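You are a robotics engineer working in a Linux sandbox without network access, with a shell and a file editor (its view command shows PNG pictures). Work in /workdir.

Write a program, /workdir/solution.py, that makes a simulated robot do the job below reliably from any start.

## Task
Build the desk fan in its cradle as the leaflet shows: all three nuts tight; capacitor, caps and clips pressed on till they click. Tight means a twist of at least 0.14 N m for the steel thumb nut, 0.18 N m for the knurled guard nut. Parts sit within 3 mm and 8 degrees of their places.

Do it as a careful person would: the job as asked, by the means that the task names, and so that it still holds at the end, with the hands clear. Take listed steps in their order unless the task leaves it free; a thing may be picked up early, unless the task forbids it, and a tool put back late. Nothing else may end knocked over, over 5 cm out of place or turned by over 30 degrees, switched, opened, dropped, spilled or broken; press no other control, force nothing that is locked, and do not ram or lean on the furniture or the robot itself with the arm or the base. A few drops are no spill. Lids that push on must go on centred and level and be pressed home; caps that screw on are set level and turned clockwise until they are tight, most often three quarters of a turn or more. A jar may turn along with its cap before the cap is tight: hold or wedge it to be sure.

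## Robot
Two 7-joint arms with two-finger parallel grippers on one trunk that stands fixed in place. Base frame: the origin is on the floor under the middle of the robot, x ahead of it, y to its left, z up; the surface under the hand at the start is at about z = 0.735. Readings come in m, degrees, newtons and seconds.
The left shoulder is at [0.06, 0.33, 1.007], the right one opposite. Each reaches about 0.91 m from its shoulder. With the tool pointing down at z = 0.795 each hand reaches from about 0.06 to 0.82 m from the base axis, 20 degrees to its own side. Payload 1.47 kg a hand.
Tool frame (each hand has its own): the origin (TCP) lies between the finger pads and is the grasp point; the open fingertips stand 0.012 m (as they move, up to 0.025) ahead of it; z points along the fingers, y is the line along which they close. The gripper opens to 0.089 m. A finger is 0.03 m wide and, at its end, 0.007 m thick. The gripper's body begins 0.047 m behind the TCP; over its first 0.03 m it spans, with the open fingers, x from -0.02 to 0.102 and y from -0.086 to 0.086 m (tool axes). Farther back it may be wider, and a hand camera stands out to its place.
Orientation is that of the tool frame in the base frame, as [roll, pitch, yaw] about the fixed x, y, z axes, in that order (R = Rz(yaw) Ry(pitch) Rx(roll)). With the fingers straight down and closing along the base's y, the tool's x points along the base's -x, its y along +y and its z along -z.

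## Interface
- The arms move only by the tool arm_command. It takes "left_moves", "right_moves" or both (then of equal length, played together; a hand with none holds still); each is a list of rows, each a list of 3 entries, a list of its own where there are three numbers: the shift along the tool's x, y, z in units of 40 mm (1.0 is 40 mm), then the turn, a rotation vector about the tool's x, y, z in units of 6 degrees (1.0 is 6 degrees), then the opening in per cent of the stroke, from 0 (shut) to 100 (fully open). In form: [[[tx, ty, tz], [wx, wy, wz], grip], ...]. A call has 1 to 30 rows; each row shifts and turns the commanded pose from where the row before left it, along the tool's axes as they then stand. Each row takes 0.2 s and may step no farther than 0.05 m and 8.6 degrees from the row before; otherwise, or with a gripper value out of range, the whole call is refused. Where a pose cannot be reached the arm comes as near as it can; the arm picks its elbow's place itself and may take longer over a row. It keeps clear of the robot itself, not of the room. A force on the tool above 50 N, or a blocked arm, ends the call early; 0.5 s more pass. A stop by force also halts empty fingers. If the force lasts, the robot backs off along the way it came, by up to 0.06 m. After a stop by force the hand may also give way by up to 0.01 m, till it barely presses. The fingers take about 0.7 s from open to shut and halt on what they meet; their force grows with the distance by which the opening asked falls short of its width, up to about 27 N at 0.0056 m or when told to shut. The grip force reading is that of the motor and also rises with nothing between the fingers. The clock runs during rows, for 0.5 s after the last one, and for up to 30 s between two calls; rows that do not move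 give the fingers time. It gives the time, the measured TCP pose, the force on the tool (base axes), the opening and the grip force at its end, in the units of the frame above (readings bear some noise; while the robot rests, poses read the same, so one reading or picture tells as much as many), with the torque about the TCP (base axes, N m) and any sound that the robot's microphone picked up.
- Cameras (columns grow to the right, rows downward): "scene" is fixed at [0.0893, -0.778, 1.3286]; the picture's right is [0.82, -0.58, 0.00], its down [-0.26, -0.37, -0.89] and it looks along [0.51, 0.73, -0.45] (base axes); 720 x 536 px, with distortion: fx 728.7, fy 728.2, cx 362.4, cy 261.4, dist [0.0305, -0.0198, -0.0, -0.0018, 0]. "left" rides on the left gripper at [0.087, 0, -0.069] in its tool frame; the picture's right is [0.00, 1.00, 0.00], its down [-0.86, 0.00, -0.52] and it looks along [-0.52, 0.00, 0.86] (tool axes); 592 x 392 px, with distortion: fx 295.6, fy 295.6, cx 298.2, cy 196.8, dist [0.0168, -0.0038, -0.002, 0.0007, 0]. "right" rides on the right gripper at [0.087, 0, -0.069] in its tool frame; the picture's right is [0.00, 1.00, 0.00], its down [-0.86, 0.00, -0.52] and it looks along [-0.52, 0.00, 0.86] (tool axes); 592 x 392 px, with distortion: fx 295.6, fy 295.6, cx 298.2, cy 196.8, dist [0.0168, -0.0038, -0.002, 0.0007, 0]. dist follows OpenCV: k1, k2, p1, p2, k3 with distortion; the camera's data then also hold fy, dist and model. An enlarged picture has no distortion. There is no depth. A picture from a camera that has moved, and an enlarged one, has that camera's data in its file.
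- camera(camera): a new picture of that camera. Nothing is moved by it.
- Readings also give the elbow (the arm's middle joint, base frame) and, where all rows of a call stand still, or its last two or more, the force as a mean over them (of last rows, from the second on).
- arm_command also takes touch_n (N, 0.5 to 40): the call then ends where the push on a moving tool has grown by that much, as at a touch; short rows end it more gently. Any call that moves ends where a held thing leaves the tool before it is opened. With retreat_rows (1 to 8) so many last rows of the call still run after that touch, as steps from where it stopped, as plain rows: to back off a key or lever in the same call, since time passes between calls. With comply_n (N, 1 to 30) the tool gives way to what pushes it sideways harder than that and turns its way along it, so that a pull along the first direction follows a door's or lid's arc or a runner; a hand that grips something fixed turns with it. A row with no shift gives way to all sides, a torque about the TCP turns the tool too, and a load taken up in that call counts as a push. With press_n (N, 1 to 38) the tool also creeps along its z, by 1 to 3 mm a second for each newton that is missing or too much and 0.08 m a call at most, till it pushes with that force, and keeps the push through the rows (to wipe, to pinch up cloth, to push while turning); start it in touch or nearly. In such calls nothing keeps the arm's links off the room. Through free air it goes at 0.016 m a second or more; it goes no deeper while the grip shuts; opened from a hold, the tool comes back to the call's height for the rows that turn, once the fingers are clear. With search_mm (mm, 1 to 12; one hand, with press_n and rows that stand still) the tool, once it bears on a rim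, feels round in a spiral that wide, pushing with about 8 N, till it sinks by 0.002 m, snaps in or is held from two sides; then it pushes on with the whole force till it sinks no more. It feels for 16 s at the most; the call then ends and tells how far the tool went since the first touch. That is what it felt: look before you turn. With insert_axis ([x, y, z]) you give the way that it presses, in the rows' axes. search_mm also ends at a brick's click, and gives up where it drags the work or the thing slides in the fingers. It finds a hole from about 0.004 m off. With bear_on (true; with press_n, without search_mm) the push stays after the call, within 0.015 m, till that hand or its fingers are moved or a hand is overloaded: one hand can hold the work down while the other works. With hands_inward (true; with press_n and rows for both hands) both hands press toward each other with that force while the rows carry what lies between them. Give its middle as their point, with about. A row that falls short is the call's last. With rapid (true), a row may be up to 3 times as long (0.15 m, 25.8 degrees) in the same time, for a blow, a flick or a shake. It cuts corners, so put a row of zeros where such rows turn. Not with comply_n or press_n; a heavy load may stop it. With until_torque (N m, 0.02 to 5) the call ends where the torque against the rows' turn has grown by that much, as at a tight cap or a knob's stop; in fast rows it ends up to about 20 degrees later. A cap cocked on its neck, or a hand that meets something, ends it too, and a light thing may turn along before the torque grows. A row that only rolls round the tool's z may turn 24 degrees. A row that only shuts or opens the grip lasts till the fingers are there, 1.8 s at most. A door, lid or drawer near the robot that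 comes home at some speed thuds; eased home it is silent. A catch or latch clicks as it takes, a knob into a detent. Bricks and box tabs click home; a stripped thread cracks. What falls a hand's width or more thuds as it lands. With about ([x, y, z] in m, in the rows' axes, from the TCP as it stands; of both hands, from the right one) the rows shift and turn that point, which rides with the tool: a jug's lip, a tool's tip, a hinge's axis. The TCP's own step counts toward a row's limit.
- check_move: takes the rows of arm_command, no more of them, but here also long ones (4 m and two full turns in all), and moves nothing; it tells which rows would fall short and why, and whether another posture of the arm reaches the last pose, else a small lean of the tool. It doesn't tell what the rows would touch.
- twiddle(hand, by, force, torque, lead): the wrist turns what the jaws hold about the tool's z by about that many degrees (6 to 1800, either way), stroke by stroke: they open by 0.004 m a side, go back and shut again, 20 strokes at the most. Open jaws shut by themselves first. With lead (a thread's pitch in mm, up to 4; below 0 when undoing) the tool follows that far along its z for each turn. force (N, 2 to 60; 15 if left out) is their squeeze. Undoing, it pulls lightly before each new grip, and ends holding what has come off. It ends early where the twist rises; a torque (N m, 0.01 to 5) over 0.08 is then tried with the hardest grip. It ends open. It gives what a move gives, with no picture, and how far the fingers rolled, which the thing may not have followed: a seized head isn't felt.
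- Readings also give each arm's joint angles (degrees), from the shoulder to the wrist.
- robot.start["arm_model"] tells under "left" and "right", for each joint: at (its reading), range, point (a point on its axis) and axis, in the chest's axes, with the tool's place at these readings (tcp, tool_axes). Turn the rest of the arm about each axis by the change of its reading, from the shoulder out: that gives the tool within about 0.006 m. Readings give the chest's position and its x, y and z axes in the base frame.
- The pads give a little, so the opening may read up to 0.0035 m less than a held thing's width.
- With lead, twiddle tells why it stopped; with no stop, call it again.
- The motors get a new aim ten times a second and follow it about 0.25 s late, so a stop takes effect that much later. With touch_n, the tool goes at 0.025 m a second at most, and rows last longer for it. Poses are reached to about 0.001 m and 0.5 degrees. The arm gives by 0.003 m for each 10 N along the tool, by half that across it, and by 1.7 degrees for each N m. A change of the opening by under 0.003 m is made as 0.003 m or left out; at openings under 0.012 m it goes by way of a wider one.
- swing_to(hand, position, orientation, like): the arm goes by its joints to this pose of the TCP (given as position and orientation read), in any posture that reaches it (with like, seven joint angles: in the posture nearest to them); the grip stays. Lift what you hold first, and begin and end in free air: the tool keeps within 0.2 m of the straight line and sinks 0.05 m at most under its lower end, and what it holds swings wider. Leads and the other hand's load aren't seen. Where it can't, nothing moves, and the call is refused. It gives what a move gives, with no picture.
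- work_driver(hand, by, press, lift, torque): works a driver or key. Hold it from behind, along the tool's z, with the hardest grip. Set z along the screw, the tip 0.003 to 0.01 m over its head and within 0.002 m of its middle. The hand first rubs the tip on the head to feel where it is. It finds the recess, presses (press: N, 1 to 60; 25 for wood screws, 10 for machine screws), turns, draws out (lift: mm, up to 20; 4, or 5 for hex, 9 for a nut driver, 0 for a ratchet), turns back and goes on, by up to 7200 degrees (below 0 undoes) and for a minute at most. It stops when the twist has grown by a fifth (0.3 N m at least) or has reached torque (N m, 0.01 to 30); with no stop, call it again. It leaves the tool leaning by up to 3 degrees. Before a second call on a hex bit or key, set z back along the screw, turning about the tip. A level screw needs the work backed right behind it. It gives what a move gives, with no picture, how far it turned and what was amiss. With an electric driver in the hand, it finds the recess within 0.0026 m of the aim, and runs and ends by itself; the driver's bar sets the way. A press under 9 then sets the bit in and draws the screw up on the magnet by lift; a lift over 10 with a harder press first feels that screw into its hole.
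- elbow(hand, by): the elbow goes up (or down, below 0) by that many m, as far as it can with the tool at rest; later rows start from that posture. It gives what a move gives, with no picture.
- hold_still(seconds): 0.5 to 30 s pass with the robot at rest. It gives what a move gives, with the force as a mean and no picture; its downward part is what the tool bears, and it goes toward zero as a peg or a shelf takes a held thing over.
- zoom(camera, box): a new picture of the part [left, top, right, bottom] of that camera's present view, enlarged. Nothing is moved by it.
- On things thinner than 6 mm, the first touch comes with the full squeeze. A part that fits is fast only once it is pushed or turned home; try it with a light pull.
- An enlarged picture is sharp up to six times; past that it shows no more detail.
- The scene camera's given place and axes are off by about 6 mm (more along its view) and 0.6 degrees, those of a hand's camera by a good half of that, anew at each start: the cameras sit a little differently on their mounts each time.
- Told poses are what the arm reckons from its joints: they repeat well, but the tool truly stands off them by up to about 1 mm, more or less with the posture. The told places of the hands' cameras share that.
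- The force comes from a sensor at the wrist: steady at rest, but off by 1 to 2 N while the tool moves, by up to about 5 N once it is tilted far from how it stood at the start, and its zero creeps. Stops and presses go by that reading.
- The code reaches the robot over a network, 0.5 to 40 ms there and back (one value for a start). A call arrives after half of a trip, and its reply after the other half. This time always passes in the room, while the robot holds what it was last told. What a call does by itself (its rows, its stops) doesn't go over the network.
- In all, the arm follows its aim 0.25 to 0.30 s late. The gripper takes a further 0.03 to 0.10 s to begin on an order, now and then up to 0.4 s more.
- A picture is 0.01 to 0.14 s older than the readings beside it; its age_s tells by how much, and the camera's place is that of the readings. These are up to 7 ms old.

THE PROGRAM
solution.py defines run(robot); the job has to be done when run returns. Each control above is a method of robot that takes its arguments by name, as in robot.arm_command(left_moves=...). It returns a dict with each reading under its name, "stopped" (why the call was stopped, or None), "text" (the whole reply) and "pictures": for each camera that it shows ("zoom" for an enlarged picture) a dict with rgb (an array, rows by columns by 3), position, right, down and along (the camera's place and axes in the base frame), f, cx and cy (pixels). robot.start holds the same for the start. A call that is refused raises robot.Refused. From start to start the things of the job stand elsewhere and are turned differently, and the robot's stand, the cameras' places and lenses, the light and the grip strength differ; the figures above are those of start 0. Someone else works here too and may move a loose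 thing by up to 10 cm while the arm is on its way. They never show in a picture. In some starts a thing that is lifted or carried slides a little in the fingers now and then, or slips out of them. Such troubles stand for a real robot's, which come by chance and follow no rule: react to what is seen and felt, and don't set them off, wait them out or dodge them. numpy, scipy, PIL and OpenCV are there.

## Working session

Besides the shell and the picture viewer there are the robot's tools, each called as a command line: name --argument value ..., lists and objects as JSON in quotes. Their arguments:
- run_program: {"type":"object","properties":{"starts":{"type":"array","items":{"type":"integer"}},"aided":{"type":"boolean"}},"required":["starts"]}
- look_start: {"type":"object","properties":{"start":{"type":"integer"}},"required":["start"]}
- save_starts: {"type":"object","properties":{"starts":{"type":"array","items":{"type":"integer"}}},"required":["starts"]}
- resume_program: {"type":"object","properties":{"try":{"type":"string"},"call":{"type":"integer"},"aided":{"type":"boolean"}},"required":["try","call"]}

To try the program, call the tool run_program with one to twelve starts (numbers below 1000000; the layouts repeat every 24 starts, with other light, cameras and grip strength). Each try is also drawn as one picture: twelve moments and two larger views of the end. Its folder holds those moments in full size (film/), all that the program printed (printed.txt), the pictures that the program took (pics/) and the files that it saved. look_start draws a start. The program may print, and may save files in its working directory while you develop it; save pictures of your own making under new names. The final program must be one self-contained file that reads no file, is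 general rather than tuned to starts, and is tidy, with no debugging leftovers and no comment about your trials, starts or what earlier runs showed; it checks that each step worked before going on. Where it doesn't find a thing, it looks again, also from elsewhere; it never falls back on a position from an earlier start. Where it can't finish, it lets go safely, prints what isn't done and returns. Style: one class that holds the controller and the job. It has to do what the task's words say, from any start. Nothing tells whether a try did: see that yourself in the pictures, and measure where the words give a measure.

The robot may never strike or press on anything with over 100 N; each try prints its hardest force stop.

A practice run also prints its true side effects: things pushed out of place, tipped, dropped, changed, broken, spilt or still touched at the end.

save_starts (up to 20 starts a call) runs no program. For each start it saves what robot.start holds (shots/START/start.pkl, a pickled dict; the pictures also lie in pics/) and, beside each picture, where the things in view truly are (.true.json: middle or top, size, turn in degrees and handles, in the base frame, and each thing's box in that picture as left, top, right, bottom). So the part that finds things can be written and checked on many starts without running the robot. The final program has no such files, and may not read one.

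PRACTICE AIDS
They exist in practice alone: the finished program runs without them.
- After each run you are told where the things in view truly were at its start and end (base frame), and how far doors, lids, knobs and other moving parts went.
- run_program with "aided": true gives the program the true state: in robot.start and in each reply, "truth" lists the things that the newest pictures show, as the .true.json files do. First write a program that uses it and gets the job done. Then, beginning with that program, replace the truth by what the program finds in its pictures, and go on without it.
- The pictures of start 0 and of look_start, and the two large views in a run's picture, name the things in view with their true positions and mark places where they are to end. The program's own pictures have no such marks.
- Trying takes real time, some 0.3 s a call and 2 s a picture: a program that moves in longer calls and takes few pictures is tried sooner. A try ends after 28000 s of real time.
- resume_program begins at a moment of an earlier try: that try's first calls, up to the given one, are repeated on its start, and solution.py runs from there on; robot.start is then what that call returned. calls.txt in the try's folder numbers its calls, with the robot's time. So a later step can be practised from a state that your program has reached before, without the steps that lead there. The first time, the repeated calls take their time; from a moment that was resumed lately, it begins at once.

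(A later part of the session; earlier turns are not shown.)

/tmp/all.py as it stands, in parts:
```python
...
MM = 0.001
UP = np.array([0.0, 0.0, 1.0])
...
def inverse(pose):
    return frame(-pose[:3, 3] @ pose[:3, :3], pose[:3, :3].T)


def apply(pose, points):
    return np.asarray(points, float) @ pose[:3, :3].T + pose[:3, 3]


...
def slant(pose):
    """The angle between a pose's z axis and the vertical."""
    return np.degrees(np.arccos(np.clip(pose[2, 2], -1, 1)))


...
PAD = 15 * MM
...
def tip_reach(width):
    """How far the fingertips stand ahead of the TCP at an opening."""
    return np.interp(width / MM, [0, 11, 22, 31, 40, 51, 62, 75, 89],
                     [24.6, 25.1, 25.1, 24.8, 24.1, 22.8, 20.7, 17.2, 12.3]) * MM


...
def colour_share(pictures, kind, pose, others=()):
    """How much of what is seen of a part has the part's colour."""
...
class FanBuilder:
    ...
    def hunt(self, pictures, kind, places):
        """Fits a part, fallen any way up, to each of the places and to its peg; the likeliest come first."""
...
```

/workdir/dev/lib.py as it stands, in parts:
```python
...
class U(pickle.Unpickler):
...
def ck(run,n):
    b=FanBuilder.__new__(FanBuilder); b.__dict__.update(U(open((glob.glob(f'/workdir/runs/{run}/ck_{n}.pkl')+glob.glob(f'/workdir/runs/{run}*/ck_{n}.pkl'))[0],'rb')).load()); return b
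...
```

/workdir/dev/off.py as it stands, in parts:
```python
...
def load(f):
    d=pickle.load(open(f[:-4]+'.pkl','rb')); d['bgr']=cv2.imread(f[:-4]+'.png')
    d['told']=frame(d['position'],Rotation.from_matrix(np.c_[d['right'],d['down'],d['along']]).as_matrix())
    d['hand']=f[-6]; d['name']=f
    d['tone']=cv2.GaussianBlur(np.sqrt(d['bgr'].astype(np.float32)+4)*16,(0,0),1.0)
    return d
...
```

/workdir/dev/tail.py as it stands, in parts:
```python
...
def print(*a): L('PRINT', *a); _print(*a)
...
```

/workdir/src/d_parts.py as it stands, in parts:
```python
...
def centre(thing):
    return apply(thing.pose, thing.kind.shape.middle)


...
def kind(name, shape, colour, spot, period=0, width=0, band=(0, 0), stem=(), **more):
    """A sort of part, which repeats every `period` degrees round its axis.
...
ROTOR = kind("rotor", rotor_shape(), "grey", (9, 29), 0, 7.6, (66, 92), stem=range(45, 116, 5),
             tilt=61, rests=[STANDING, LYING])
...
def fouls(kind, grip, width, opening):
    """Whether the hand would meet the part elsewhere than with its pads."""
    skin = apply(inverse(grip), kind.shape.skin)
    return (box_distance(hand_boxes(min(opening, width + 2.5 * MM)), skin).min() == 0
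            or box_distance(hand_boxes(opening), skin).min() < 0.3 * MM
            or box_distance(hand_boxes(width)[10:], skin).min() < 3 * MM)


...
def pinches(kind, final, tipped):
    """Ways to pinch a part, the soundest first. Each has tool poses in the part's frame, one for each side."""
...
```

View /workdir/leaflet.png

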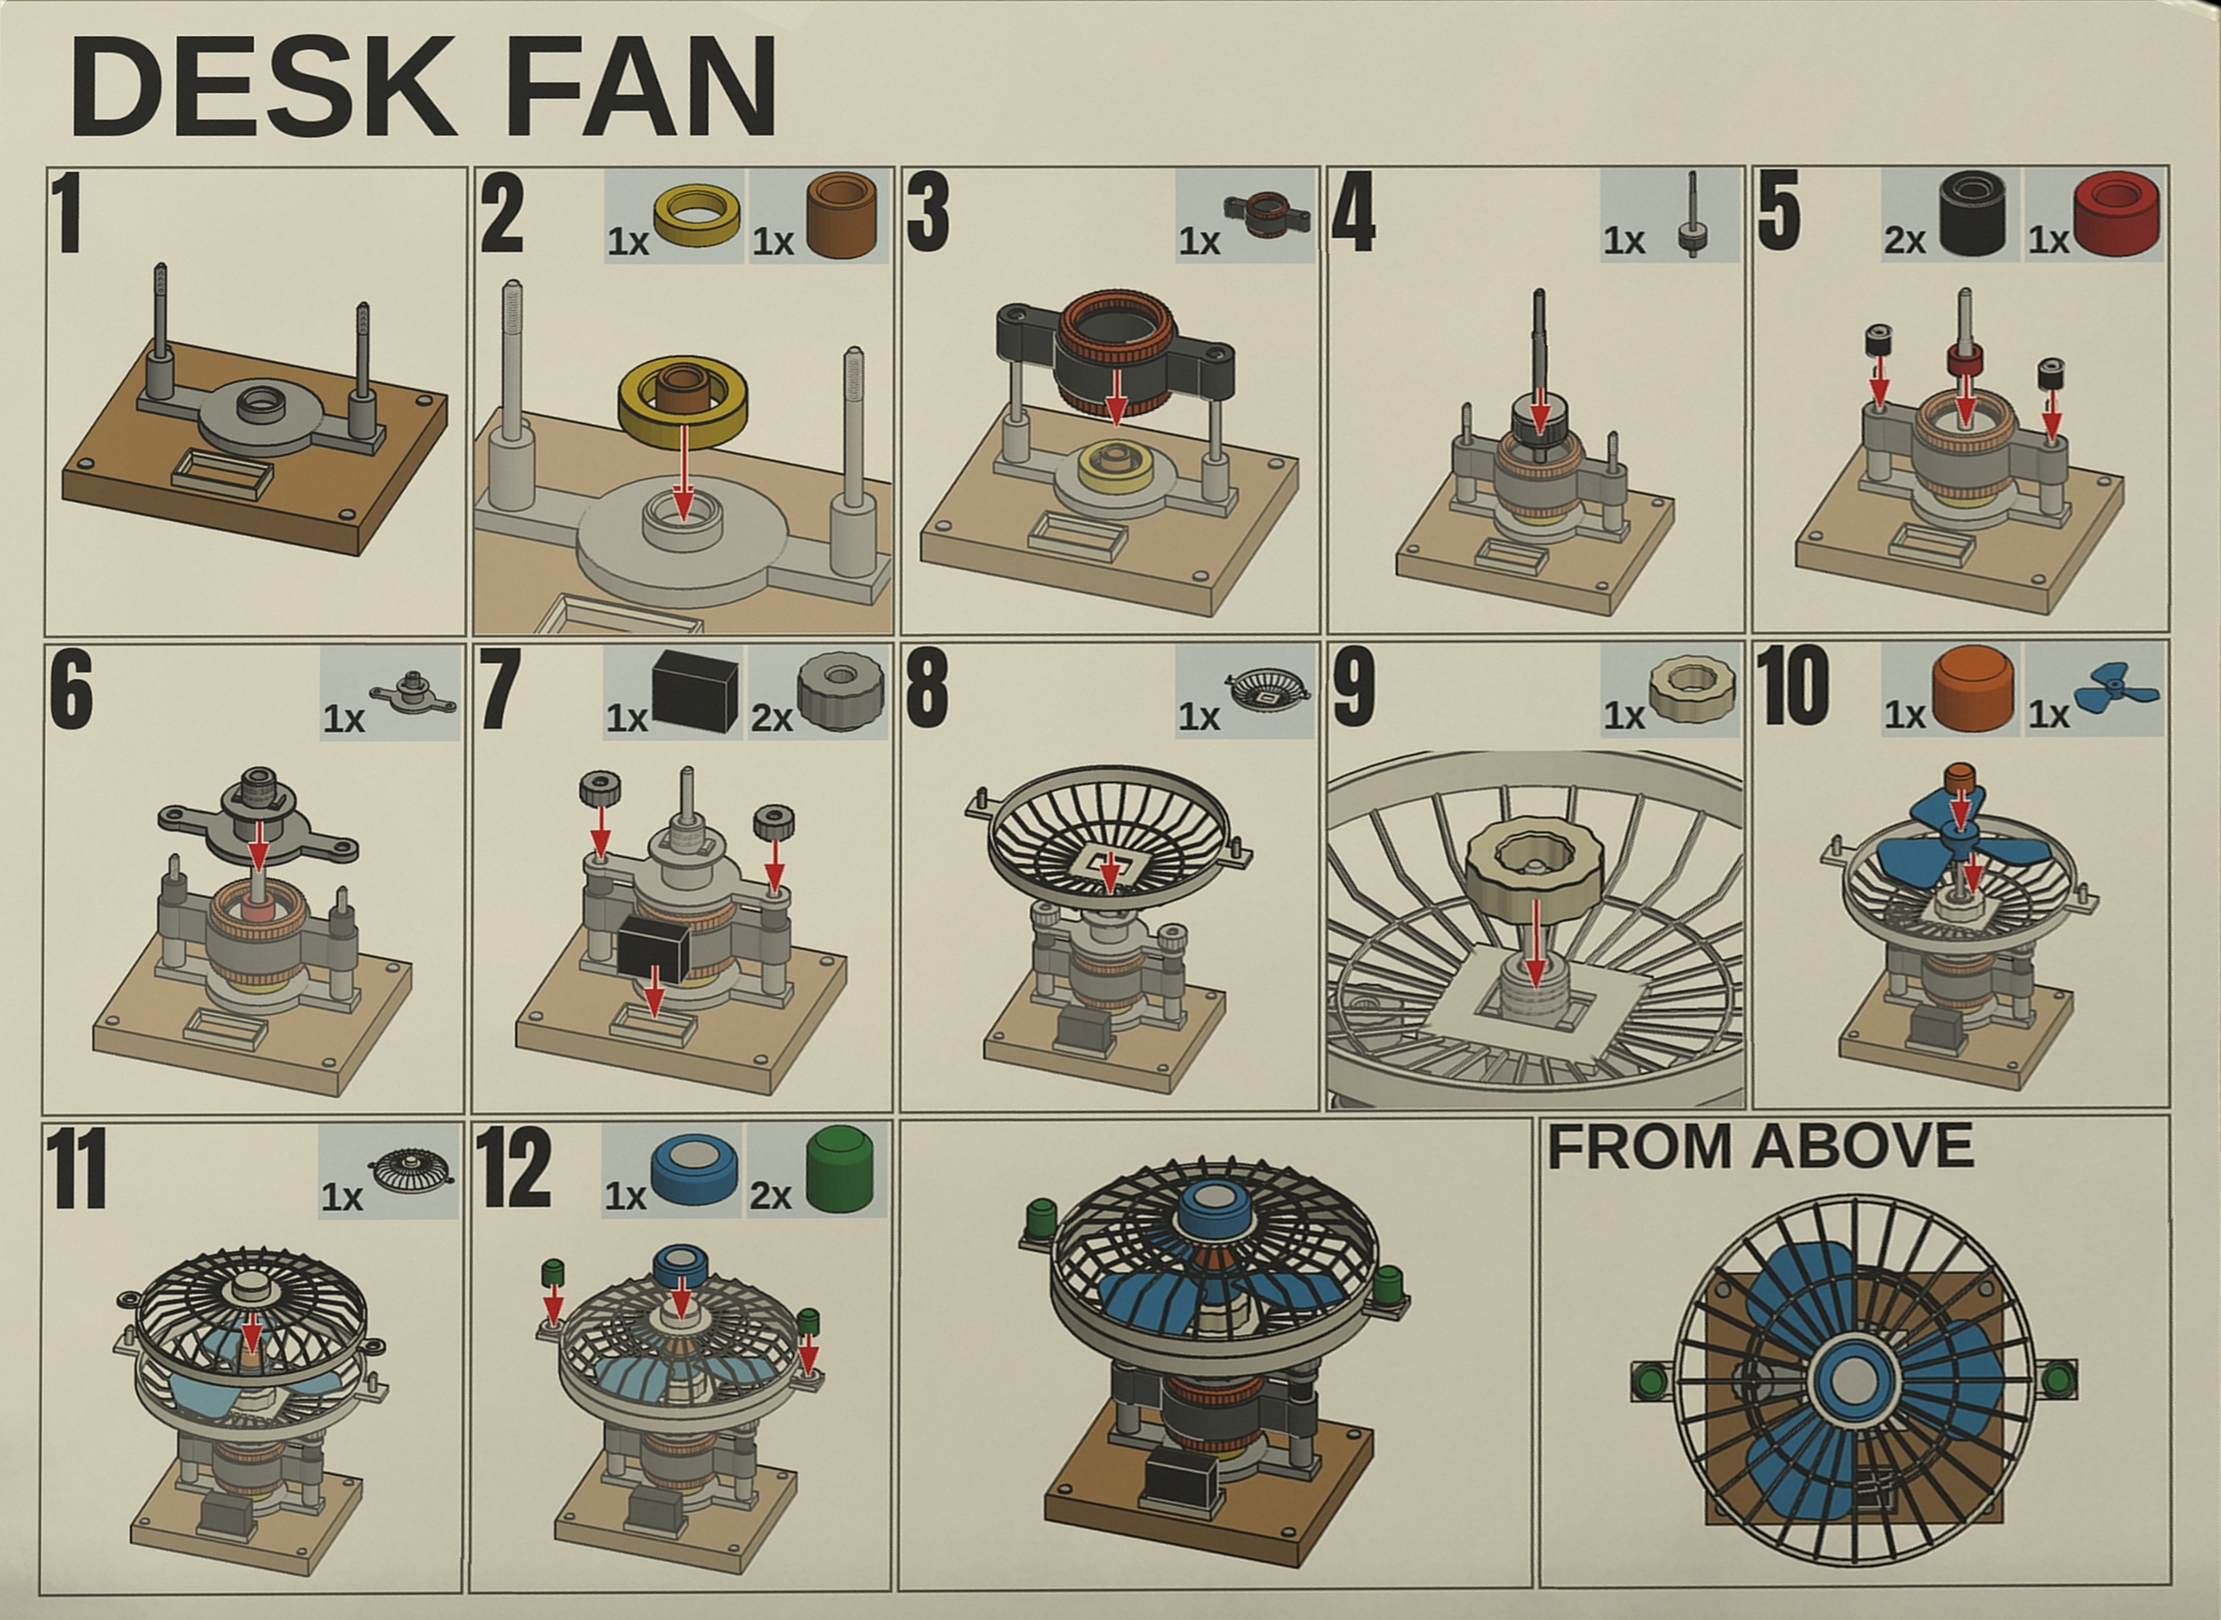

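```bash
cd /workdir; for r in 022_start5 022_start11 021_start5; do echo "=== $r"; ALL=1 N=26 W=200 dev/ls $r "take rotor" "^END"; done
```

```text
=== 022_start5
 take rotor [732.3 -89.7 750.4] (right, 12.1, 96, 0, 66.0, open, 18, az, -178, -180)
 #77 l 23 t 192.50 [397.7 519.1 1060.3] F [0.2, 0.0, 0.5] T 0.01 az 0 j3 -49 w 88.70 0.10 
 #78 swing l 0 t 194.50 [399.8 520. 1059.1] F [0.0, 0.1, 0.3] T 0.01 az 0 j3 1 w 88.70 0.10 
 #79 r 30 t 201.60 [726.8 -116.3 851.9] F [-0.1, 0.0, 0.0] T 0.01 az 170 j3 22 w 37.50 0.00 
 #80 r 4 t 203.00 [749.4 -88.5 829.6] F [0.2, 0.2, -0.4] T 0.01 az -178 j3 23 w 37.50 0.00 
 fit5 take rotor sup 0.36 col 1.00 d [0.9 -1.6 0. ] [0. -0. 1.1] at [-37.5 -82.6 16.7] slant 90.00
 #82 r 4 t 204.60 [750.3 -90.3 792.9] F [0.0, 0.8, -0.3] T 0.01 az -177 j3 22 w 17.70 0.10 
 #83 r 4 {touch_n: 6} t 205.90 [751. -89.2 774.7] F [0.3, 0.1, 0.0] T 0.01 az -177 j3 22 w 17.70 0.10 
 fit6 take rotor sup 0.31 col 1.00 d [0.3 0.1 -0.2] [0. -0. -0.] at [-37.4 -82.9 16.5] slant 90.00
 #85 r 1 t 207.00 [751.3 -89.5 775. ] F [0.1, 0.2, 0.0] T 0.01 az -177 j3 22 w 7.70 26.00 
 #86 r 4 t 208.40 [751.4 -89.6 795.5] F [0.2, 0.1, -1.9] T 0.00 az -177 j3 23 w 7.70 25.90 
 fit7 weigh_up rotor sup 0.29 col 1.00 d [-0.1 0.4 -0.4] [0. -1.2 0.3] at [-36.5 -83.3 35.5] slant 88.73
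 #88 r 25 t 214.80 [417.3 79.8 789.3] F [0.2, 0.2, -1.8] T 0.01 az -179 j3 30 w 7.70 25.00 
 fit8 weigh_up rotor sup 0.28 col 1.00 d [-0. -0. -0.1] [0. -0.1 0.2] at [135.4 251.2 31.5] slant 89.98
 #90 r 6 {touch_n: 3} t 216.70 [417.5 80. 774.2] F [0.0, 0.6, -1.8] T 0.01 az -179 j3 29 w 7.70 26.00 
 #91 r 1 t 217.70 [417.6 80.1 774.5] F [0.1, 0.4, -0.3] T 0.01 az -179 j3 29 w 17.00 0.10 
 #92 r 5 t 219.20 [417.6 79.7 829.7] F [0.1, 0.5, -0.2] T 0.00 az -179 j3 33 w 17.00 0.00 
 fit9 set_down rotor sup 0.28 col 1.00 d [-1. 0.3 -0.1] [0. -0. 1.1] at [135.2 252.5 16.6] slant 90.00
 plan_relay 1s capacitor (array([540., 120.]), 0)
 take capacitor [505.2 124.7 741.7] (right, 10.5, -60, -4, 1.5, open, 44, az, -80, 0)
 #94 r 2 t 222.70 [416.8 79.4 869.3] F [-0.2, 0.3, -0.5] T 0.01 az -179 j3 35 w 17.00 0.00 
 #95 swing r 0 t 224.20 [418.7 79.9 868.9] F [0.5, 0.0, -0.5] T -0.01 az -180 j3 2 w 17.00 0.00 
 #96 r 30 t 231.20 [479.3 101.5 836.7] F [0.2, 0.8, -0.1] T 0.01 az 1 j3 -14 w 63.50 0.10 
 #97 r 15 t 234.70 [507.4 110.7 821.1] F [0.5, 0.8, -0.1] T 0.05 az -80 j3 -19 w 63.50 0.10 
 fit10 take capacitor sup 0.65 col 1.00 d [-1.4 2.7 0. ] [-0. -0. 1.3] at [196.8 89.5 7.9] slant 90.00
 #99 r 4 t 236.20 [506.1 113.8 784.6] F [0.6, 0.6, -0.5] T 0.06 az -79 j3 -19 w 43.70 0.10 
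=== 022_start11
 take rotor [640.7 -215.5 751.1] (right, 9.8, -60, -4, 66.0, open, 18, az, -88, 30)
 #802 r 2 t 1631.30 [590.2 -57.5 900.7] F [-0.3, 0.9, -1.0] T -0.01 az 45 j3 16 w 65.60 0.10 
 #803 swing r 0 t 1632.40 [590.7 -57.3 901.4] F [-0.1, 1.0, -0.6] T -0.01 az 45 j3 -1 w 65.60 0.10 
 #804 r 27 t 1638.70 [641.7 -246.6 830.8] F [-0.6, 0.5, -0.4] T -0.06 az -88 j3 -13 w 37.50 0.10 
 fit47 take rotor sup 0.35 col 1.00 d [-1.6 2. 0.4] [0. 0. -0.5] at [-96.3 -46.9 17.2] slant 90.00
 #806 r 4 t 1640.20 [640. -244.4 794.7] F [-0.3, 0.4, -0.3] T -0.05 az -89 j3 -12 w 17.50 0.10 
 #807 r 4 {touch_n: 6} t 1641.50 [640.1 -244.8 775.8] F [-0.7, 0.5, 1.7] T -0.06 az -88 j3 -11 w 17.50 0.10 
 fit48 take rotor sup 0.37 col 1.00 d [0.1 0.5 0.1] [0. 0. 0.] at [-95.8 -47. 17.3] slant 90.00
 #809 r 1 t 1642.60 [639.2 -244.5 775.5] F [-0.3, 0.5, 0.3] T -0.07 az -89 j3 -11 w 7.60 28.10 
 #810 r 4 t 1644.00 [639.6 -245.1 796. ] F [-0.4, 0.6, -1.1] T -0.08 az -89 j3 -12 w 7.60 28.40 
 fit49 weigh_up rotor sup 0.24 col 0.77 d [-0.4 0.7 -0.3] [-0.1 0.9 -0.1] at [-96.4 -46.4 36.6] slant 89.10
 #812 r 29 t 1650.80 [573.6 -66.8 912.1] F [-0.3, 0.6, -2.0] T -0.10 az 31 j3 -8 w 7.60 27.30 
 fit50 weigh_up rotor sup 0.30 col 0.86 d [-0.8 0.1 -0.8] [0. -0.8 0. ] at [-1.8 2.6 82.6] slant 0.94
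 fit51 sight cradle sup 0.62 col 0.00 d [0.1 0. -0.1] [0. 0. -0.1] at [0. -0.1 -0.1] slant 0.00
 #815 r 1 t 1651.70 [574.6 -66.3 908.9] F [-0.1, 0.7, -2.2] T -0.10 az 31 j3 -11 w 7.60 27.50 
 #816 r 4 {touch_n: 5} t 1653.00 [574.7 -66.7 901.5] F [-0.2, 0.7, -2.2] T -0.11 az 31 j3 -12 w 7.60 27.80 
 #817 r 14 {touch_n: 6} t 1656.40 [575.4 -64.8 849. ] F [1.0, 1.4, -1.7] T -0.10 az 30 j3 -24 w 7.60 28.00 
 insert 16s height 19.44
 #818 r 1 t 1657.30 [575.4 -64.8 849. ] F [-0.3, 0.5, -0.7] T -0.10 az 30 j3 -24 w 17.30 0.10 
 #819 r 5 t 1658.90 [575.6 -65.8 899.6] F [-0.3, 0.6, -0.6] T -0.11 az 30 j3 -21 w 17.30 0.10 
 fit52 fit_part rotor sup 0.32 col 0.35 d [0.1 -0.7 0.1] [-0.3 0.2 0. ] at [-0.7 -0.1 21.6] slant 0.37
PRINT The fan is built.
 #821 r 5 t 1660.50 [575.4 -65.5 949.9] F [-0.2, 0.6, -0.7] T -0.10 az 30 j3 -12 w 17.30 0.00 
 #822 r 28 t 1666.70 [398.5 -519.3 1059.1] F [-0.3, 1.2, -0.6] T 0.00 az 0 j3 -12 w 88.80 0.00 
 #823 swing r 0 t 1667.80 [399.5 -519.8 1059. ] F [-0.4, 1.2, -0.5] T 0.00 az 0 j3 0 w 88.80 0.10 
END clock 1667.80 real 1995
=== 021_start5
 take rotor [732.4 -89.6 750.4] (right, 5.1, 48, 0, 66.0, open, 18, az, 3, 0)
 #65 r 30 t 164.80 [723.3 -86.5 836.2] F [0.1, 0.4, -0.4] T -0.03 az 22 j3 -26 w 37.50 0.00 
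 #66 r 5 t 166.40 [737.7 -89.4 823.6] F [0.0, 0.3, -0.2] T 0.00 az 2 j3 -28 w 37.50 0.10 
 fit5 take rotor sup 0.25 col 1.00 d [0.5 -1.7 -0.1] [-0. 0. 0.6] at [-37.7 -82.2 16.6] slant 90.00
PRINT Setback: the rotor is not where it was.
 #68 r 5 t 168.10 [737.4 -89.6 874.1] F [0.0, 0.3, -0.1] T -0.01 az 2 j3 -32 w 37.50 0.00 
 #69 r 30 t 174.70 [400.2 -521.1 1060.3] F [0.3, 0.4, -0.4] T 0.00 az 0 j3 -50 w 88.70 0.10 
 #70 r 2 t 175.70 [400.6 -520.8 1060.2] F [0.3, 0.2, -0.1] T 0.01 az 0 j3 -50 w 88.70 0.00 
 #71 swing r 0 t 177.70 [399.4 -519.6 1059.3] F [0.3, 0.1, 0.1] T 0.02 az 0 j3 1 w 88.70 0.10 
 #72 l 18 t 181.90 [301.2 240. 1038.7] F [0.2, 0.4, 0.2] T -0.01 az 0 j3 24 w 88.70 0.10 
 #75 l 2 t 183.00 [301.6 240.5 1078.2] F [0.6, 0.2, 0.5] T -0.01 az 0 j3 21 w 88.70 0.00 
 #76 swing l 0 t 184.60 [301.8 239.6 1078.5] F [0.0, 0.1, 0.4] T 0.00 az 0 j3 1 w 88.70 0.00 
 #77 l 14 t 188.00 [500.9 300.2 1038.8] F [0.1, 0.0, 0.2] T 0.01 az 0 j3 -17 w 88.70 0.10 
 #80 l 2 t 189.10 [501. 300.1 1078.2] F [0.0, 0.0, 0.0] T 0.02 az 0 j3 -18 w 88.70 0.00 
 #81 swing l 0 t 190.20 [501.8 299.3 1078.2] F [0.0, 0.2, 0.2] T -0.01 az 0 j3 0 w 88.70 0.00 
 #82 l 13 t 193.40 [681.5 270.1 1037.7] F [0.0, 0.3, 0.4] T -0.01 az 0 j3 1 w 88.70 0.10 
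 #85 l 21 t 198.30 [461. -0.1 1038.6] F [-0.1, 0.2, 0.5] T -0.01 az 0 j3 20 w 88.70 0.00 
 #88 l 30 t 205.10 [398.4 520.8 1059.6] F [-0.1, 0.2, 0.7] T 0.00 az 0 j3 -30 w 88.70 0.10 
 #89 swing l 0 t 206.60 [399.2 519.4 1059.6] F [-0.2, -0.2, 0.3] T 0.01 az 0 j3 1 w 88.70 0.00 
 #90 r 18 t 210.80 [302. -239.5 1038.1] F [0.2, 0.3, -0.2] T -0.01 az 0 j3 24 w 88.70 0.10 
 #93 r 2 t 211.80 [301.9 -239.5 1078.3] F [0.2, 0.2, -0.5] T 0.00 az 0 j3 21 w 88.70 0.00 
 #94 swing r 0 t 213.40 [301.9 -239.6 1078.7] F [0.2, 0.4, -0.2] T 0.00 az 0 j3 1 w 88.70 0.10 
 #95 r 14 t 216.80 [501.2 -300.6 1038.8] F [0.1, 0.3, -0.1] T 0.00 az 0 j3 -17 w 88.70 0.10 
 #98 r 2 t 217.90 [501.5 -300. 1078.3] F [0.5, -0.1, 0.2] T 0.01 az 0 j3 -18 w 88.70 0.00 
 #99 swing r 0 t 219.10 [501.5 -299.7 1078.1] F [0.5, 0.9, -0.1] T -0.03 az 0 j3 0 w 88.70 0.10 
 #100 r 13 t 222.30 [681.6 -269.8 1038.6] F [0.3, 0.4, -0.2] T -0.01 az 0 j3 1 w 88.70 0.10 
```

```bash
cd /workdir; ls shots; python3 - <<'P'
import glob,json
for s in range(24):
    T={}
    for f in glob.glob(f'/workdir/shots/{s}/pics/*.true.json'):
        for t in json.load(open(f))['things']: T[t['name']]=t
    r=T.get('motor rotor'); print(s, r and (r['centre'], r.get('tilt'), r.get('yaw')), [ (n,t.get('tilt')) for n,t in T.items() if t.get('tilt',0)>5 and n!='motor rotor'])
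P
```

```text
0
1
10
11
12
13
14
15
16
17
18
19
2
20
21
22
23
3
4
5
6
7
8
9
0 ([0.702, 0.096, 0.795], 0, -148.0) [('motor capacitor', 90)]
1 ([0.703, 0.093, 0.795], 0, -63.0) [('motor capacitor', 90)]
2 ([0.566, -0.021, 0.795], 0, -117.0) [('motor capacitor', 90)]
3 ([0.775, 0.048, 0.752], 90, -88.0) [('motor capacitor', 90)]
4 ([0.72, -0.032, 0.795], 0, -87.0) [('motor capacitor', 90)]
5 ([0.732, -0.091, 0.752], 90, 93.0) [('motor capacitor', 90)]
6 ([0.564, 0.115, 0.795], 0, 12.0) [('motor capacitor', 90)]
7 ([0.601, -0.392, 0.795], 0, 36.0) [('motor capacitor', 90)]
8 ([0.836, -0.024, 0.795], 0, 15.0) [('motor capacitor', 90)]
9 ([0.744, -0.004, 0.795], 0, 76.0) [('motor capacitor', 90)]
10 ([0.488, 0.033, 0.752], 90, 89.0) [('motor capacitor', 90)]
11 ([0.639, -0.214, 0.752], 90, -178.0) [('motor capacitor', 90)]
12 ([0.771, -0.131, 0.752], 89, 96.0) [('motor capacitor', 90)]
13 ([0.455, -0.169, 0.795], 0, 13.0) [('motor capacitor', 90)]
14 ([0.657, 0.071, 0.795], 0, -10.0) [('motor capacitor', 90)]
15 ([0.765, -0.027, 0.795], 0, -98.0) [('motor capacitor', 90)]
16 ([0.565, -0.135, 0.795], 0, 178.0) [('motor capacitor', 90)]
17 ([0.495, 0.019, 0.795], 0, 168.0) [('motor capacitor', 90)]
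18 ([0.767, 0.105, 0.795], 0, -81.0) [('motor capacitor', 90)]
19 ([0.601, -0.277, 0.795], 0, -178.0) [('motor capacitor', 90)]
20 ([0.644, 0.057, 0.795], 0, 176.0) [('motor capacitor', 90)]
21 ([0.528, 0.072, 0.795], 0, 5.0) [('motor capacitor', 90)]
22 ([0.525, -0.18, 0.795], 0, 128.0) [('motor capacitor', 90)]
23 ([0.714, -0.196, 0.795], 0, -46.0) [('motor capacitor', 90)]
```

```bash
cd /workdir; grep -n "take rotor" runs/022_start*/log.txt | cut -c1-170; ALL=1 N=26 W=200 dev/ls 022_start5 "take rotor.* 36, " "^END"; python3 - <<'P'
exec(open('/workdir/dev/lib.py').read())
for w in pinches(ROTOR,True,True):
    if abs(w.tilt)>=36:
        line = apply(inverse(w.grips[0]), np.outer(np.arange(66*MM, 92*MM, 0.5 * MM), UP)); m=(np.abs(line[:, 0]) < PAD) & (line[:, 2] < tip_reach(w.width))
        print(w.tilt,w.offset,round(w.cost,1),m.sum()/2, (line[m][[0,-1]][:,[0,2]]*1000).round().tolist(), fouls(ROTOR,w.grips[0],w.width,w.width+.01))
P
```

```text
runs/022_start11/log.txt:614: take rotor [ 640.7 -215.5  751.1] ('right', 9.8, -60, -4, 66.0, 'open', 18, 'az', -88, 30)
runs/022_start11/log.txt:618:  fit47 take rotor sup 0.35 col 1.00 d [-1.6  2.   0.4] [ 0.   0.  -0.5] at [-96.3 -46.9  17.2] slant 90.00
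runs/022_start11/log.txt:621:  fit48 take rotor sup 0.37 col 1.00 d [0.1 0.5 0.1] [0. 0. 0.] at [-95.8 -47.   17.3] slant 90.00
runs/022_start5/log.txt:55: take rotor [732.3 -89.7 750.4] ('right', 12.1, 96, 0, 66.0, 'open', 18, 'az', -178, -180)
runs/022_start5/log.txt:60:  fit5 take rotor sup 0.36 col 1.00 d [ 0.9 -1.6  0. ] [ 0.  -0.   1.1] at [-37.5 -82.6  16.7] slant 90.00
runs/022_start5/log.txt:63:  fit6 take rotor sup 0.31 col 1.00 d [ 0.3  0.1 -0.2] [ 0. -0. -0.] at [-37.4 -82.9  16.5] slant 90.00
runs/022_start5/log.txt:846: take rotor [398.3  79.8 750.4] ('left', 5.2, 36, 0, 66.0, 'open', 18, 'az', -179, 60)
runs/022_start5/log.txt:852:  fit200 take rotor sup 0.24 col 0.88 d [ 0.3 -0.3  0.2] [ 0.  -0.  -0.2] at [135.2 252.3  16.8] slant 90.00
runs/022_start5/log.txt:855:  fit201 take rotor sup 0.26 col 0.74 d [-0.7 -0.2  0.2] [-0.   0.  -0.2] at [135.2 252.9  17. ] slant 90.00
 take rotor [398.3 79.8 750.4] (left, 5.2, 36, 0, 66.0, open, 18, az, -179, 60)
 #760 r 30 t 1312.00 [397. -519.4 1059.1] F [0.7, 1.2, -0.2] T 0.02 az 0 j3 -37 w 88.70 0.10 
 #761 r 1 t 1312.70 [397.1 -519.2 1059. ] F [0.6, 1.1, -0.5] T 0.02 az 0 j3 -36 w 88.70 0.10 
 #762 swing r 0 t 1314.40 [399.5 -519.9 1059.9] F [0.7, 1.1, -0.5] T 0.02 az 0 j3 1 w 88.70 0.00 
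 #763 l 30 t 1321.40 [428.1 145.1 861.4] F [-0.6, 0.8, 0.5] T 0.10 az -143 j3 25 w 37.20 0.10 
 #764 l 7 t 1323.40 [433.4 81.4 818.3] F [-0.4, 0.4, 0.2] T 0.06 az -178 j3 30 w 37.20 0.20 
 fit200 take rotor sup 0.24 col 0.88 d [0.3 -0.3 0.2] [0. -0. -0.2] at [135.2 252.3 16.8] slant 90.00
 #766 l 4 t 1324.90 [433.6 81.1 781.6] F [-0.3, 0.8, 0.6] T 0.10 az -178 j3 30 w 17.00 0.00 
 #767 l 4 {touch_n: 6} t 1326.40 [432.5 79.9 764.6] F [-0.7, 0.6, 0.6] T 0.08 az -179 j3 29 w 17.00 0.10 
 fit201 take rotor sup 0.26 col 0.74 d [-0.7 -0.2 0.2] [-0. 0. -0.2] at [135.2 252.9 17. ] slant 90.00
 #769 l 1 t 1327.40 [433.3 79.5 764.8] F [0.2, 0.8, 0.7] T 0.04 az -179 j3 29 w 7.70 26.00 
 #770 l 4 t 1328.80 [432.9 79.4 784.2] F [-0.5, 0.6, -1.2] T 0.07 az -179 j3 30 w 7.70 26.20 
 fit202 weigh_up rotor sup 0.32 col 0.74 d [0. -0. 0.] [-0.2 -0.7 0.3] at [135.3 253.6 35.7] slant 89.22
 #772 l 30 t 1336.10 [548.7 -9.8 911.5] F [-0.3, 0.7, -1.4] T 0.06 az -16 j3 3 w 7.70 25.70 
 #773 l 14 t 1339.50 [596. -46.7 912.2] F [-0.7, 1.1, -0.7] T 0.11 az 60 j3 -5 w 7.70 25.90 
 fit203 weigh_up rotor sup 0.40 col 0.82 d [0.4 -0.3 0.4] [-0.1 -0.4 0.1] at [-0.7 0.6 82.2] slant 0.29
 fit204 sight cradle sup 0.37 col 0.00 d [-0.1 0. 0. ] [0. 0. 0.1] at [0. 0.1 0. ] slant 0.00
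 #776 l 1 t 1340.50 [595.3 -48.4 909.7] F [-0.2, 0.7, -0.9] T 0.03 az 60 j3 -5 w 7.70 25.80 
 #777 l 4 {touch_n: 5} t 1341.90 [596.1 -47.2 902.4] F [-0.2, 0.6, -1.1] T 0.05 az 60 j3 -5 w 7.70 25.70 
 #778 l 14 {touch_n: 6} t 1345.20 [596.4 -46.4 852.2] F [-1.2, 1.2, 3.5] T 0.05 az 61 j3 -7 w 7.70 26.20 
 insert 22s height 21.80
 #779 l 1 t 1347.10 [596.4 -46.4 852.1] F [-0.6, 0.6, 0.4] T 0.08 az 61 j3 -7 w 17.00 0.10 
 #780 l 5 t 1348.60 [595.9 -45.6 899.3] F [-0.8, 0.8, 0.6] T 0.09 az 61 j3 -7 w 17.00 0.10 
 fit205 fit_part rotor sup 0.45 col 0.88 d [-0.4 0.5 0.6] [0.6 -0.5 0. ] at [0.5 0.4 22.1] slant 0.83
PRINT The fan is built.
 #782 l 5 t 1350.30 [596. -45.9 949.8] F [-0.4, 1.1, 0.2] T 0.08 az 61 j3 -7 w 17.00 0.00 
-36 0 3.5 17.0 [[0.0, 25.0], [10.0, 11.0]] False
36 0 3.5 17.0 [[-0.0, 25.0], [-10.0, 11.0]] False
-36 4 4.1 20.0 [[-5.0, 25.0], [7.0, 9.0]] False
36 -4 4.1 20.0 [[5.0, 25.0], [-7.0, 9.0]] False
-36 -4 4.4 14.0 [[5.0, 25.0], [13.0, 14.0]] False
36 4 4.4 14.0 [[-5.0, 25.0], [-13.0, 14.0]] False
-48 0 4.6 14.5 [[0.0, 25.0], [11.0, 15.0]] False
48 0 4.6 14.5 [[-0.0, 25.0], [-11.0, 15.0]] False
-36 8 4.7 22.5 [[-10.0, 25.0], [3.0, 7.0]] False
36 -8 4.7 22.5 [[10.0, 25.0], [-3.0, 7.0]] False
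-48 4 5.1 19.0 [[-6.0, 25.0], [8.0, 12.0]] False
48 -4 5.1 19.0 [[6.0, 25.0], [-8.0, 12.0]] False
-36 12 5.4 25.5 [[-15.0, 25.0], [0.0, 4.0]] False
36 -12 5.4 25.5 [[15.0, 25.0], [-0.0, 4.0]] False
-60 0 5.6 13.0 [[0.0, 25.0], [11.0, 19.0]] False
60 0 5.6 13.0 [[-0.0, 25.0], [-11.0, 19.0]] False
-48 8 5.7 23.5 [[-12.0, 25.0], [5.0, 9.0]] False
48 -8 5.7 23.5 [[12.0, 25.0], [-5.0, 9.0]] False
-48 -4 5.7 10.0 [[6.0, 25.0], [13.0, 18.0]] False
48 4 5.7 10.0 [[-6.0, 25.0], [-13.0, 18.0]] False
-60 4 6.1 19.5 [[-8.0, 25.0], [9.0, 15.0]] False
60 -4 6.1 19.5 [[8.0, 25.0], [-9.0, 15.0]] False
-48 12 6.4 24.0 [[-15.0, 22.0], [3.0, 6.0]] False
48 -12 6.4 24.0 [[15.0, 22.0], [-3.0, 6.0]] False
-60 8 6.7 25.5 [[-15.0, 24.0], [7.0, 12.0]] False
60 -8 6.7 25.5 [[15.0, 24.0], [-7.0, 12.0]] False
-60 12 7.4 23.0 [[-15.0, 20.0], [5.0, 8.0]] False
60 -12 7.4 23.0 [[15.0, 20.0], [-5.0, 8.0]] False
-60 -4 7.7 6.0 [[8.0, 25.0], [13.0, 22.0]] False
60 4 7.7 6.0 [[-8.0, 25.0], [-13.0, 22.0]] False
```

```bash
cd /workdir; for r in 5 11 3 12; do echo "== $r"; W=175 dev/ev 022_start$r | grep -E "DROP|RETRIEVE|HELPED|^!" | head -42; done
```

```text
== 5
 DROP bronze bush at [-10 33 63] row 4 of 12
! bronze bush was dropped on purpose.
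 RETRIEVE bronze bush (([-47., 71., 9]), 90, 0.56) TRUE (([-47., 73., 8]), 90, 90.0)
!re is no way to take the bronze bush to its seat.
!re is no way to take the bronze bush to its seat.
!re is no way to take the bronze bush to its seat.
!re is no way to take the bronze bush to its seat.
!re is no way to take the bronze bush to its seat.
!re is no way to take the bronze bush to its seat.
!re is no way to take the bronze bush to its seat.
!re is no way to take the bronze bush to its seat.
!re is no way to take the bronze bush to its seat.
!re is no way to take the bronze bush to its seat.
!re is no way to take the bronze bush to its seat.
 DROP oil wick ring at [-24 -76 13] row 1 of 4
! oil wick ring was dropped on purpose.
 RETRIEVE oil wick ring (([-26., -76., 5]), 0, 0.59) TRUE (([-26., -75., 5]), 0, -119.0)
 DROP stator at [0 0 108] row 14 of 17
! stator was dropped on purpose.
 RETRIEVE stator (([-74., 161., 19]), 0, 0.56) TRUE (([-74., 162., 19]), 0, -44.0)
 RETRIEVE guard clip (([24., 154., 9]), 0, 0.5) TRUE {}
 RETRIEVE thumb nut (([-41., 214., 7]), 0, 0.64) TRUE (([-40., 216., 7]), 0, -160.0)
== 11
 DROP spinner cap at [96 48 83] row 11 of 23
! spinner cap was dropped on purpose.
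 RETRIEVE spinner cap (([99., 47., 9]), 0, 0.6) TRUE (([99., 48., 8]), 0, 153.0)
 RETRIEVE capacitor (([-63., 232., 14]), 0, 0.5) TRUE (([-63., 232., 14]), 0, 90.0)
 DROP oil wick ring at [0 0 48] row 13 of 15
! oil wick ring was dropped on purpose.
 RETRIEVE oil wick ring None TRUE (([-15., -1., 33]), 26, -114.0)
 HELPED hunt25 0.52 26
 RETRIEVE capacitor (([-63., 232., 15]), 0, 0.48) TRUE (([-63., 232., 14]), 0, 90.0)
 DROP stator at [-264 92 39] row 3 of 22
! stator was dropped on purpose.
 RETRIEVE stator (([-290., 91., 20]), 0, 0.55) TRUE (([-289., 91., 19]), 0, -129.0)
== 3
 DROP oil wick ring at [35 67 69] row 7 of 16
! oil wick ring was dropped on purpose.
 RETRIEVE oil wick ring (([35., 108., 5]), 0, 0.56) TRUE (([35., 108., 5]), 180, -67.0)
 DROP stator at [-96 112 48] row 4 of 18
! stator was dropped on purpose.
 RETRIEVE stator (([-118., 115., 19]), 0, 0.51) TRUE {}
 DROP front guard at [-407 246 60] row 20 of 27
! front guard was dropped on purpose.
 RETRIEVE front guard (([-399., 228., 29]), 4, 0.4) TRUE {}
!re is no way to take the rotor to its seat.
!re is no way to take the rotor to its seat.
!re is no way to take the rotor to its seat.
!re is no way to take the rotor to its seat.
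!re is no way to take the rotor to its seat.
!re is no way to take the rotor to its seat.
!re is no way to take the rotor to its seat.
!re is no way to take the rotor to its seat.
!re is no way to take the rotor to its seat.
!re is no way to take the rotor to its seat.
!re is no way to take the rotor to its seat.
== 12
! fingers did not close on the bronze bush.
 RETRIEVE bronze bush (([109., 110., 7]), 0, 0.63) TRUE (([109., 111., 7]), 0, -82.0)
 RETRIEVE stator (([-148., 262., 19]), 0, 0.53) TRUE (([-147., 262., 19]), 0, 161.0)
 RETRIEVE thumb nut (([-116., 11., 7]), 0, 0.62) TRUE (([-116., 11., 7]), 0, -13.0)
 DROP bronze bush at [109 111 20] row 3 of 4
! bronze bush was dropped on purpose.
 RETRIEVE bronze bush (([109., 109., 7]), 0, 0.65) TRUE (([109., 110., 7]), 0, -72.0)
 RETRIEVE thumb nut (([-116., 11., 7]), 0, 0.62) TRUE (([-116., 11., 7]), 0, -13.0)
 DROP oil wick ring at [-107 -118 13] row 1 of 4
! oil wick ring was dropped on purpose.
 RETRIEVE oil wick ring (([-109., -118., 5]), 0, 0.62) TRUE (([-109., -118., 5]), 0, -47.0)
 RETRIEVE rotor None TRUE (([-25., -140., 18]), 90, 90.0)
 HELPED hunt32 0.27 89
 DROP stator at [-32 58 95] row 13 of 20
! stator was dropped on purpose.
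 RETRIEVE stator (([-133., 142., 19]), 0, 0.39) TRUE (([-133., 143., 19]), 180, 169.0)
 RETRIEVE thumb nut (([4., 176., 7]), 0, 0.62) TRUE (([4., 176., 7]), 0, 31.0)
 RETRIEVE capacitor (([45., 241., 14]), 0, 0.47) TRUE (([46., 242., 14]), 0, 90.0)
! guard clip has slipped out of the fingers.
 RETRIEVE guard clip (([90., 75., 9]), 0, 0.5) TRUE {}
 DROP thumb nut at [-97 122 20] row 6 of 10
! thumb nut was dropped on purpose.
 RETRIEVE thumb nut (([-130., 98., 7]), 180, 0.55) TRUE (([-129., 99., 7]), 180, 31.0)
 RETRIEVE end bell (([-297., 126., 21]), 0, 0.49) TRUE (([-297., 127., 20]), 0, -100.0)
 RETRIEVE capacitor None TRUE (([46., 242., 14]), 0, 90.0)
 HELPED hunt66 0.43 1
!re is no room to take the rotor.
```

```bash
cd /workdir; cat >> dev/lib.py <<'P'
def repic(q):
    p=Record(**q); p.rgb=p.rgb.astype('f4'); p.tone=cv2.GaussianBlur(16*np.sqrt(p.rgb+4),(0,0),1.0); p.slopes=None; p.masks={}; return p
def loadhunt(run,n):
    d=Record(**U(open(f'/workdir/runs/{run}/hunt{n}.pkl','rb')).load()); d.pics=[repic(q) for q in d.pics]
    b=ck(run+'/',0); b.things=d.things; b.cradle=d.things[0]; d.b=b; return d
def rel(b,p): return (apply(inverse(b.cradle.pose),p)*1000).round()
P
cat > /tmp/h1.py <<'P'
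exec(open('/workdir/dev/lib.py').read())
import re
for run in ('022_start5','022_start11','022_start3','022_start12'):
    for f in sorted(glob.glob(f'/workdir/runs/{run}/hunt*.pkl'),key=lambda f:int(re.findall(r'hunt(\d+)',f)[0])):
        n=int(re.findall(r'hunt(\d+)',f)[0]); d=Record(**U(open(f,'rb')).load())
        if len(d.pics)>6: continue
        wide=min(q['focal'] for q in d.pics)<1200
        cr=d.things[0].pose; t=d.truth
        if wide or not d.out: continue
        P=[repic(q) for q in d.pics]; o=d.out[0]; others=[x for x in d.things if np.linalg.norm((x.pose-o.pose)[:3,3])<.22]
        err=np.linalg.norm(centre(o)-t['centre'])*1000 if t else -1
        print(run[9:],n,d.kind.name[:8],len(P),f'sc {o.score:.2f} col {colour_share(P,d.kind,o.pose,others):.2f} err {err:.0f} s{slant(o.pose):.0f}',(apply(inverse(cr),centre(o))*1000).round())
P
OMP_NUM_THREADS=1 python3 /tmp/h1.py
```

```text
5 2 bronze b 5 sc 0.56 col 0.99 err 1 s90 [-47.  71.   9.]
5 4 oil wick 5 sc 0.59 col 1.00 err 1 s0 [-26. -76.   5.]
5 8 guard cl 5 sc 0.50 col 0.00 err -1 s0 [ 24. 154.   9.]
5 10 thumb nu 5 sc 0.64 col 1.00 err 1 s0 [-41. 214.   7.]
11 2 spinner  5 sc 0.60 col 1.00 err 2 s0 [99. 47.  9.]
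11 4 capacito 5 sc 0.23 col 1.00 err 353 s81 [-403.  139.    8.]
11 5 capacito 5 sc 0.17 col 0.61 err 288 s92 [-303.   74.   11.]
11 6 capacito 5 sc 0.23 col 0.13 err 479 s62 [390.  77.   9.]
11 8 capacito 5 sc 0.31 col 1.00 err 373 s0 [-407.   88.   13.]
11 9 capacito 4 sc 0.23 col 0.95 err 547 s35 [-407. -193.   17.]
11 10 capacito 3 sc 0.15 col 1.00 err 570 s92 [-420. -211.   -5.]
11 12 capacito 5 sc 0.50 col 0.42 err 1 s0 [-63. 232.  14.]
11 14 oil wick 5 sc 0.21 col 0.40 err 13 s0 [-19.   2.  21.]
11 15 oil wick 5 sc 0.20 col 0.24 err 14 s4 [-1.  0. 35.]
11 16 oil wick 5 sc 0.20 col 0.27 err 13 s2 [-2. -1. 35.]
11 18 oil wick 5 sc 0.20 col 0.26 err 14 s3 [-1.  0. 35.]
11 19 oil wick 5 sc 0.19 col 0.24 err 14 s4 [-1.  0. 36.]
11 20 oil wick 5 sc 0.22 col 0.50 err 84 s56 [ 32.  -1. 103.]
11 22 oil wick 5 sc 0.24 col 0.63 err 17 s57 [-7.  1. 18.]
11 23 oil wick 5 sc 0.21 col 0.33 err 80 s35 [39.  0. 92.]
11 24 oil wick 5 sc 0.22 col 0.28 err 16 s2 [-0.  0. 25.]
11 25 oil wick 5 sc 0.52 col 1.00 err 1 s26 [-15.  -1.  33.]
11 29 capacito 5 sc 0.24 col 0.96 err 358 s58 [-406.  129.   14.]
11 31 capacito 5 sc 0.30 col 1.00 err 369 s0 [-407.   98.   13.]
11 33 capacito 3 sc 0.13 col 1.00 err 571 s88 [-422. -211.    1.]
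11 35 capacito 5 sc 0.48 col 0.39 err 1 s0 [-63. 232.  15.]
3 2 oil wick 5 sc 0.56 col 1.00 err 1 s0 [ 35. 108.   5.]
12 2 bronze b 5 sc 0.63 col 1.00 err 1 s0 [109. 110.   7.]
12 8 thumb nu 5 sc 0.11 col 0.00 err 545 s132 [390. 214.   5.]
12 9 thumb nu 5 sc 0.11 col 0.00 err 552 s132 [389. 235.   6.]
12 10 thumb nu 5 sc 0.11 col 0.21 err 568 s90 [393. 264.   9.]
12 12 thumb nu 5 sc 0.62 col 0.40 err 1 s0 [-116.   11.    7.]
12 14 bronze b 5 sc 0.18 col 0.73 err 189 s77 [-65.  34.   8.]
12 15 bronze b 5 sc 0.65 col 1.00 err 1 s0 [109. 109.   7.]
12 17 thumb nu 5 sc 0.11 col 0.00 err 545 s132 [389. 214.   5.]
12 18 thumb nu 5 sc 0.11 col 0.20 err 555 s90 [392. 233.  10.]
12 19 thumb nu 5 sc 0.10 col 0.07 err 567 s0 [390. 266.   6.]
12 21 thumb nu 5 sc 0.62 col 0.40 err 1 s0 [-116.   11.    7.]
12 23 oil wick 5 sc 0.62 col 1.00 err 1 s0 [-109. -118.    5.]
12 36 thumb nu 5 sc 0.62 col 0.64 err 1 s0 [  4. 176.   7.]
12 39 capacito 3 sc 0.18 col 0.97 err 592 s90 [-418. -127.   17.]
12 41 capacito 1 sc 0.30 col 1.00 err 654 s31 [-419. -218.    4.]
12 45 capacito 5 sc 0.47 col 0.42 err 0 s0 [ 45. 241.  14.]
12 47 guard cl 5 sc 0.50 col 0.00 err -1 s0 [90. 75.  9.]
12 49 thumb nu 5 sc 0.09 col 0.80 err 282 s0 [-408.  145.    5.]
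12 50 thumb nu 5 sc 0.08 col 0.60 err 296 s90 [-421.  149.   10.]
12 51 thumb nu 5 sc 0.55 col 0.24 err 1 s180 [-130.   98.    7.]
12 58 capacito 5 sc 0.16 col 0.15 err 464 s73 [-411.  157.   10.]
12 60 capacito 1 sc 0.31 col 1.00 err 654 s31 [-419. -218.    4.]
12 62 capacito 5 sc 0.19 col 0.98 err 471 s60 [-413.  137.    1.]
12 64 capacito 3 sc 0.15 col 0.69 err 470 s90 [-120. -198.   17.]
12 65 capacito 5 sc 0.14 col 1.00 err 315 s73 [-252.  141.    3.]
12 66 capacito 5 sc 0.43 col 0.44 err 0 s1 [ 45. 242.  14.]
```

```bash
cd /workdir; OMP_NUM_THREADS=1 timeout 550 python3 dev/pl.py 021_start1 021_start4 021_start8 022_start3 022_start12 7 16 23 10
```

```text
021_start1 21s <capacitor r-60 90>0> <guard cli r0 0>0> l0/4 l0/3 l0/1 l0/1 l-12/3 l0/4 r0/3 r0/1 l0/1 r0/1 r12/3 l0/1 l0/2 l0/2 l0/1 r0/2 r-24/7 r0/3 l12/6
021_start4 40s <capacitor l-48 90>0> <guard cli l0 0>0> <badge cap r0 0>0> l0/5 l0/3 r0/1 r-12/2 r-12/3 l0/4 r0/3 r0/1 l0/1 r0/2 l12/3 l0/1 l12/3 l0/2 l24/5 r0/2 l-12/4 l0/4 r0/1
021_start8 15s <capacitor l36 90>0> <guard nut l0 0>0> r-12/7 l-12/7 l0/2 r-36/4 r-12/3 l0/7 r-24/6 r-12/3 l0/3 r-12/3 l12/3 l0/1 l0/2 l0/3 l0/2 r-24/7 l0/4 r-12/4 r-12/3
022_start3 36s <rotor r72 90>90> <capacitor l36 90>0> l-12/7 l0/3 l0/1 r-48/5 l-12/3 l0/2 l0/2 l0/2 l0/2 r0/2 l12/3 l0/1 l0/1 l0/2 l12/3 r-12/4 l24/8 r-12/4 r24/6
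022_start12 18s <rotor r72 90>90> <capacitor r-60 90>0> <badge cap r-24 0>0> r0/4 r0/4 r0/1 r36/5 r-12/3 r0/2 r0/2 r0/1 r0/1 r0/1 r12/3 l0/2 r0/3 r0/2 r0/1 r0/2 l-24/5 r24/5 r0/1
7 46s <capacitor l48 90>90> <capacitor l-48 90>0> <guard cli r0 0>0> <guard cli r0 0>0> r0/4 r0/5 r0/1 r0/0 r-12/4 r-12/4 r0/2 r0/1 r0/1 r0/1 r12/3 l0/3 r0/1 r0/2 r0/2 r0/2 r0/3 r0/3 r0/1
16 13s <capacitor l36 90>0> <guard nut l-12 0>0> <badge cap l0 0>0> l0/4 l0/3 r-12/2 r-12/2 l-12/3 l0/2 l0/2 l0/1 l0/1 l0/1 l12/3 l0/1 l0/1 l0/2 l0/1 r-12/5 l-12/4 MISSING guard clip l0/1
23 47s <capacitor l-48 90>0> <guard nut r0 0>0> <spinner c r0 0>0> <badge cap l0 0>0> r0/5 r-12/6 r0/1 r0/0 r-12/3 r0/3 r0/5 r0/1 r0/1 r0/1 l12/3 l0/1 r0/1 l0/2 r0/1 r0/1 l0/3 r24/6 r0/1
10 69s <capacitor l48 90>90> <capacitor l-48 90>0> <guard cli r-24 0>0> r0/4 r0/3 r0/1 l-12/2 <guard nut l12 0>0> l-12/3 l0/2 r0/3 r0/1 r0/2 r0/1 l12/3 l0/1 r0/2 l0/2 l-24/7 r-12/3 l0/3 r-12/10 r24/5
```

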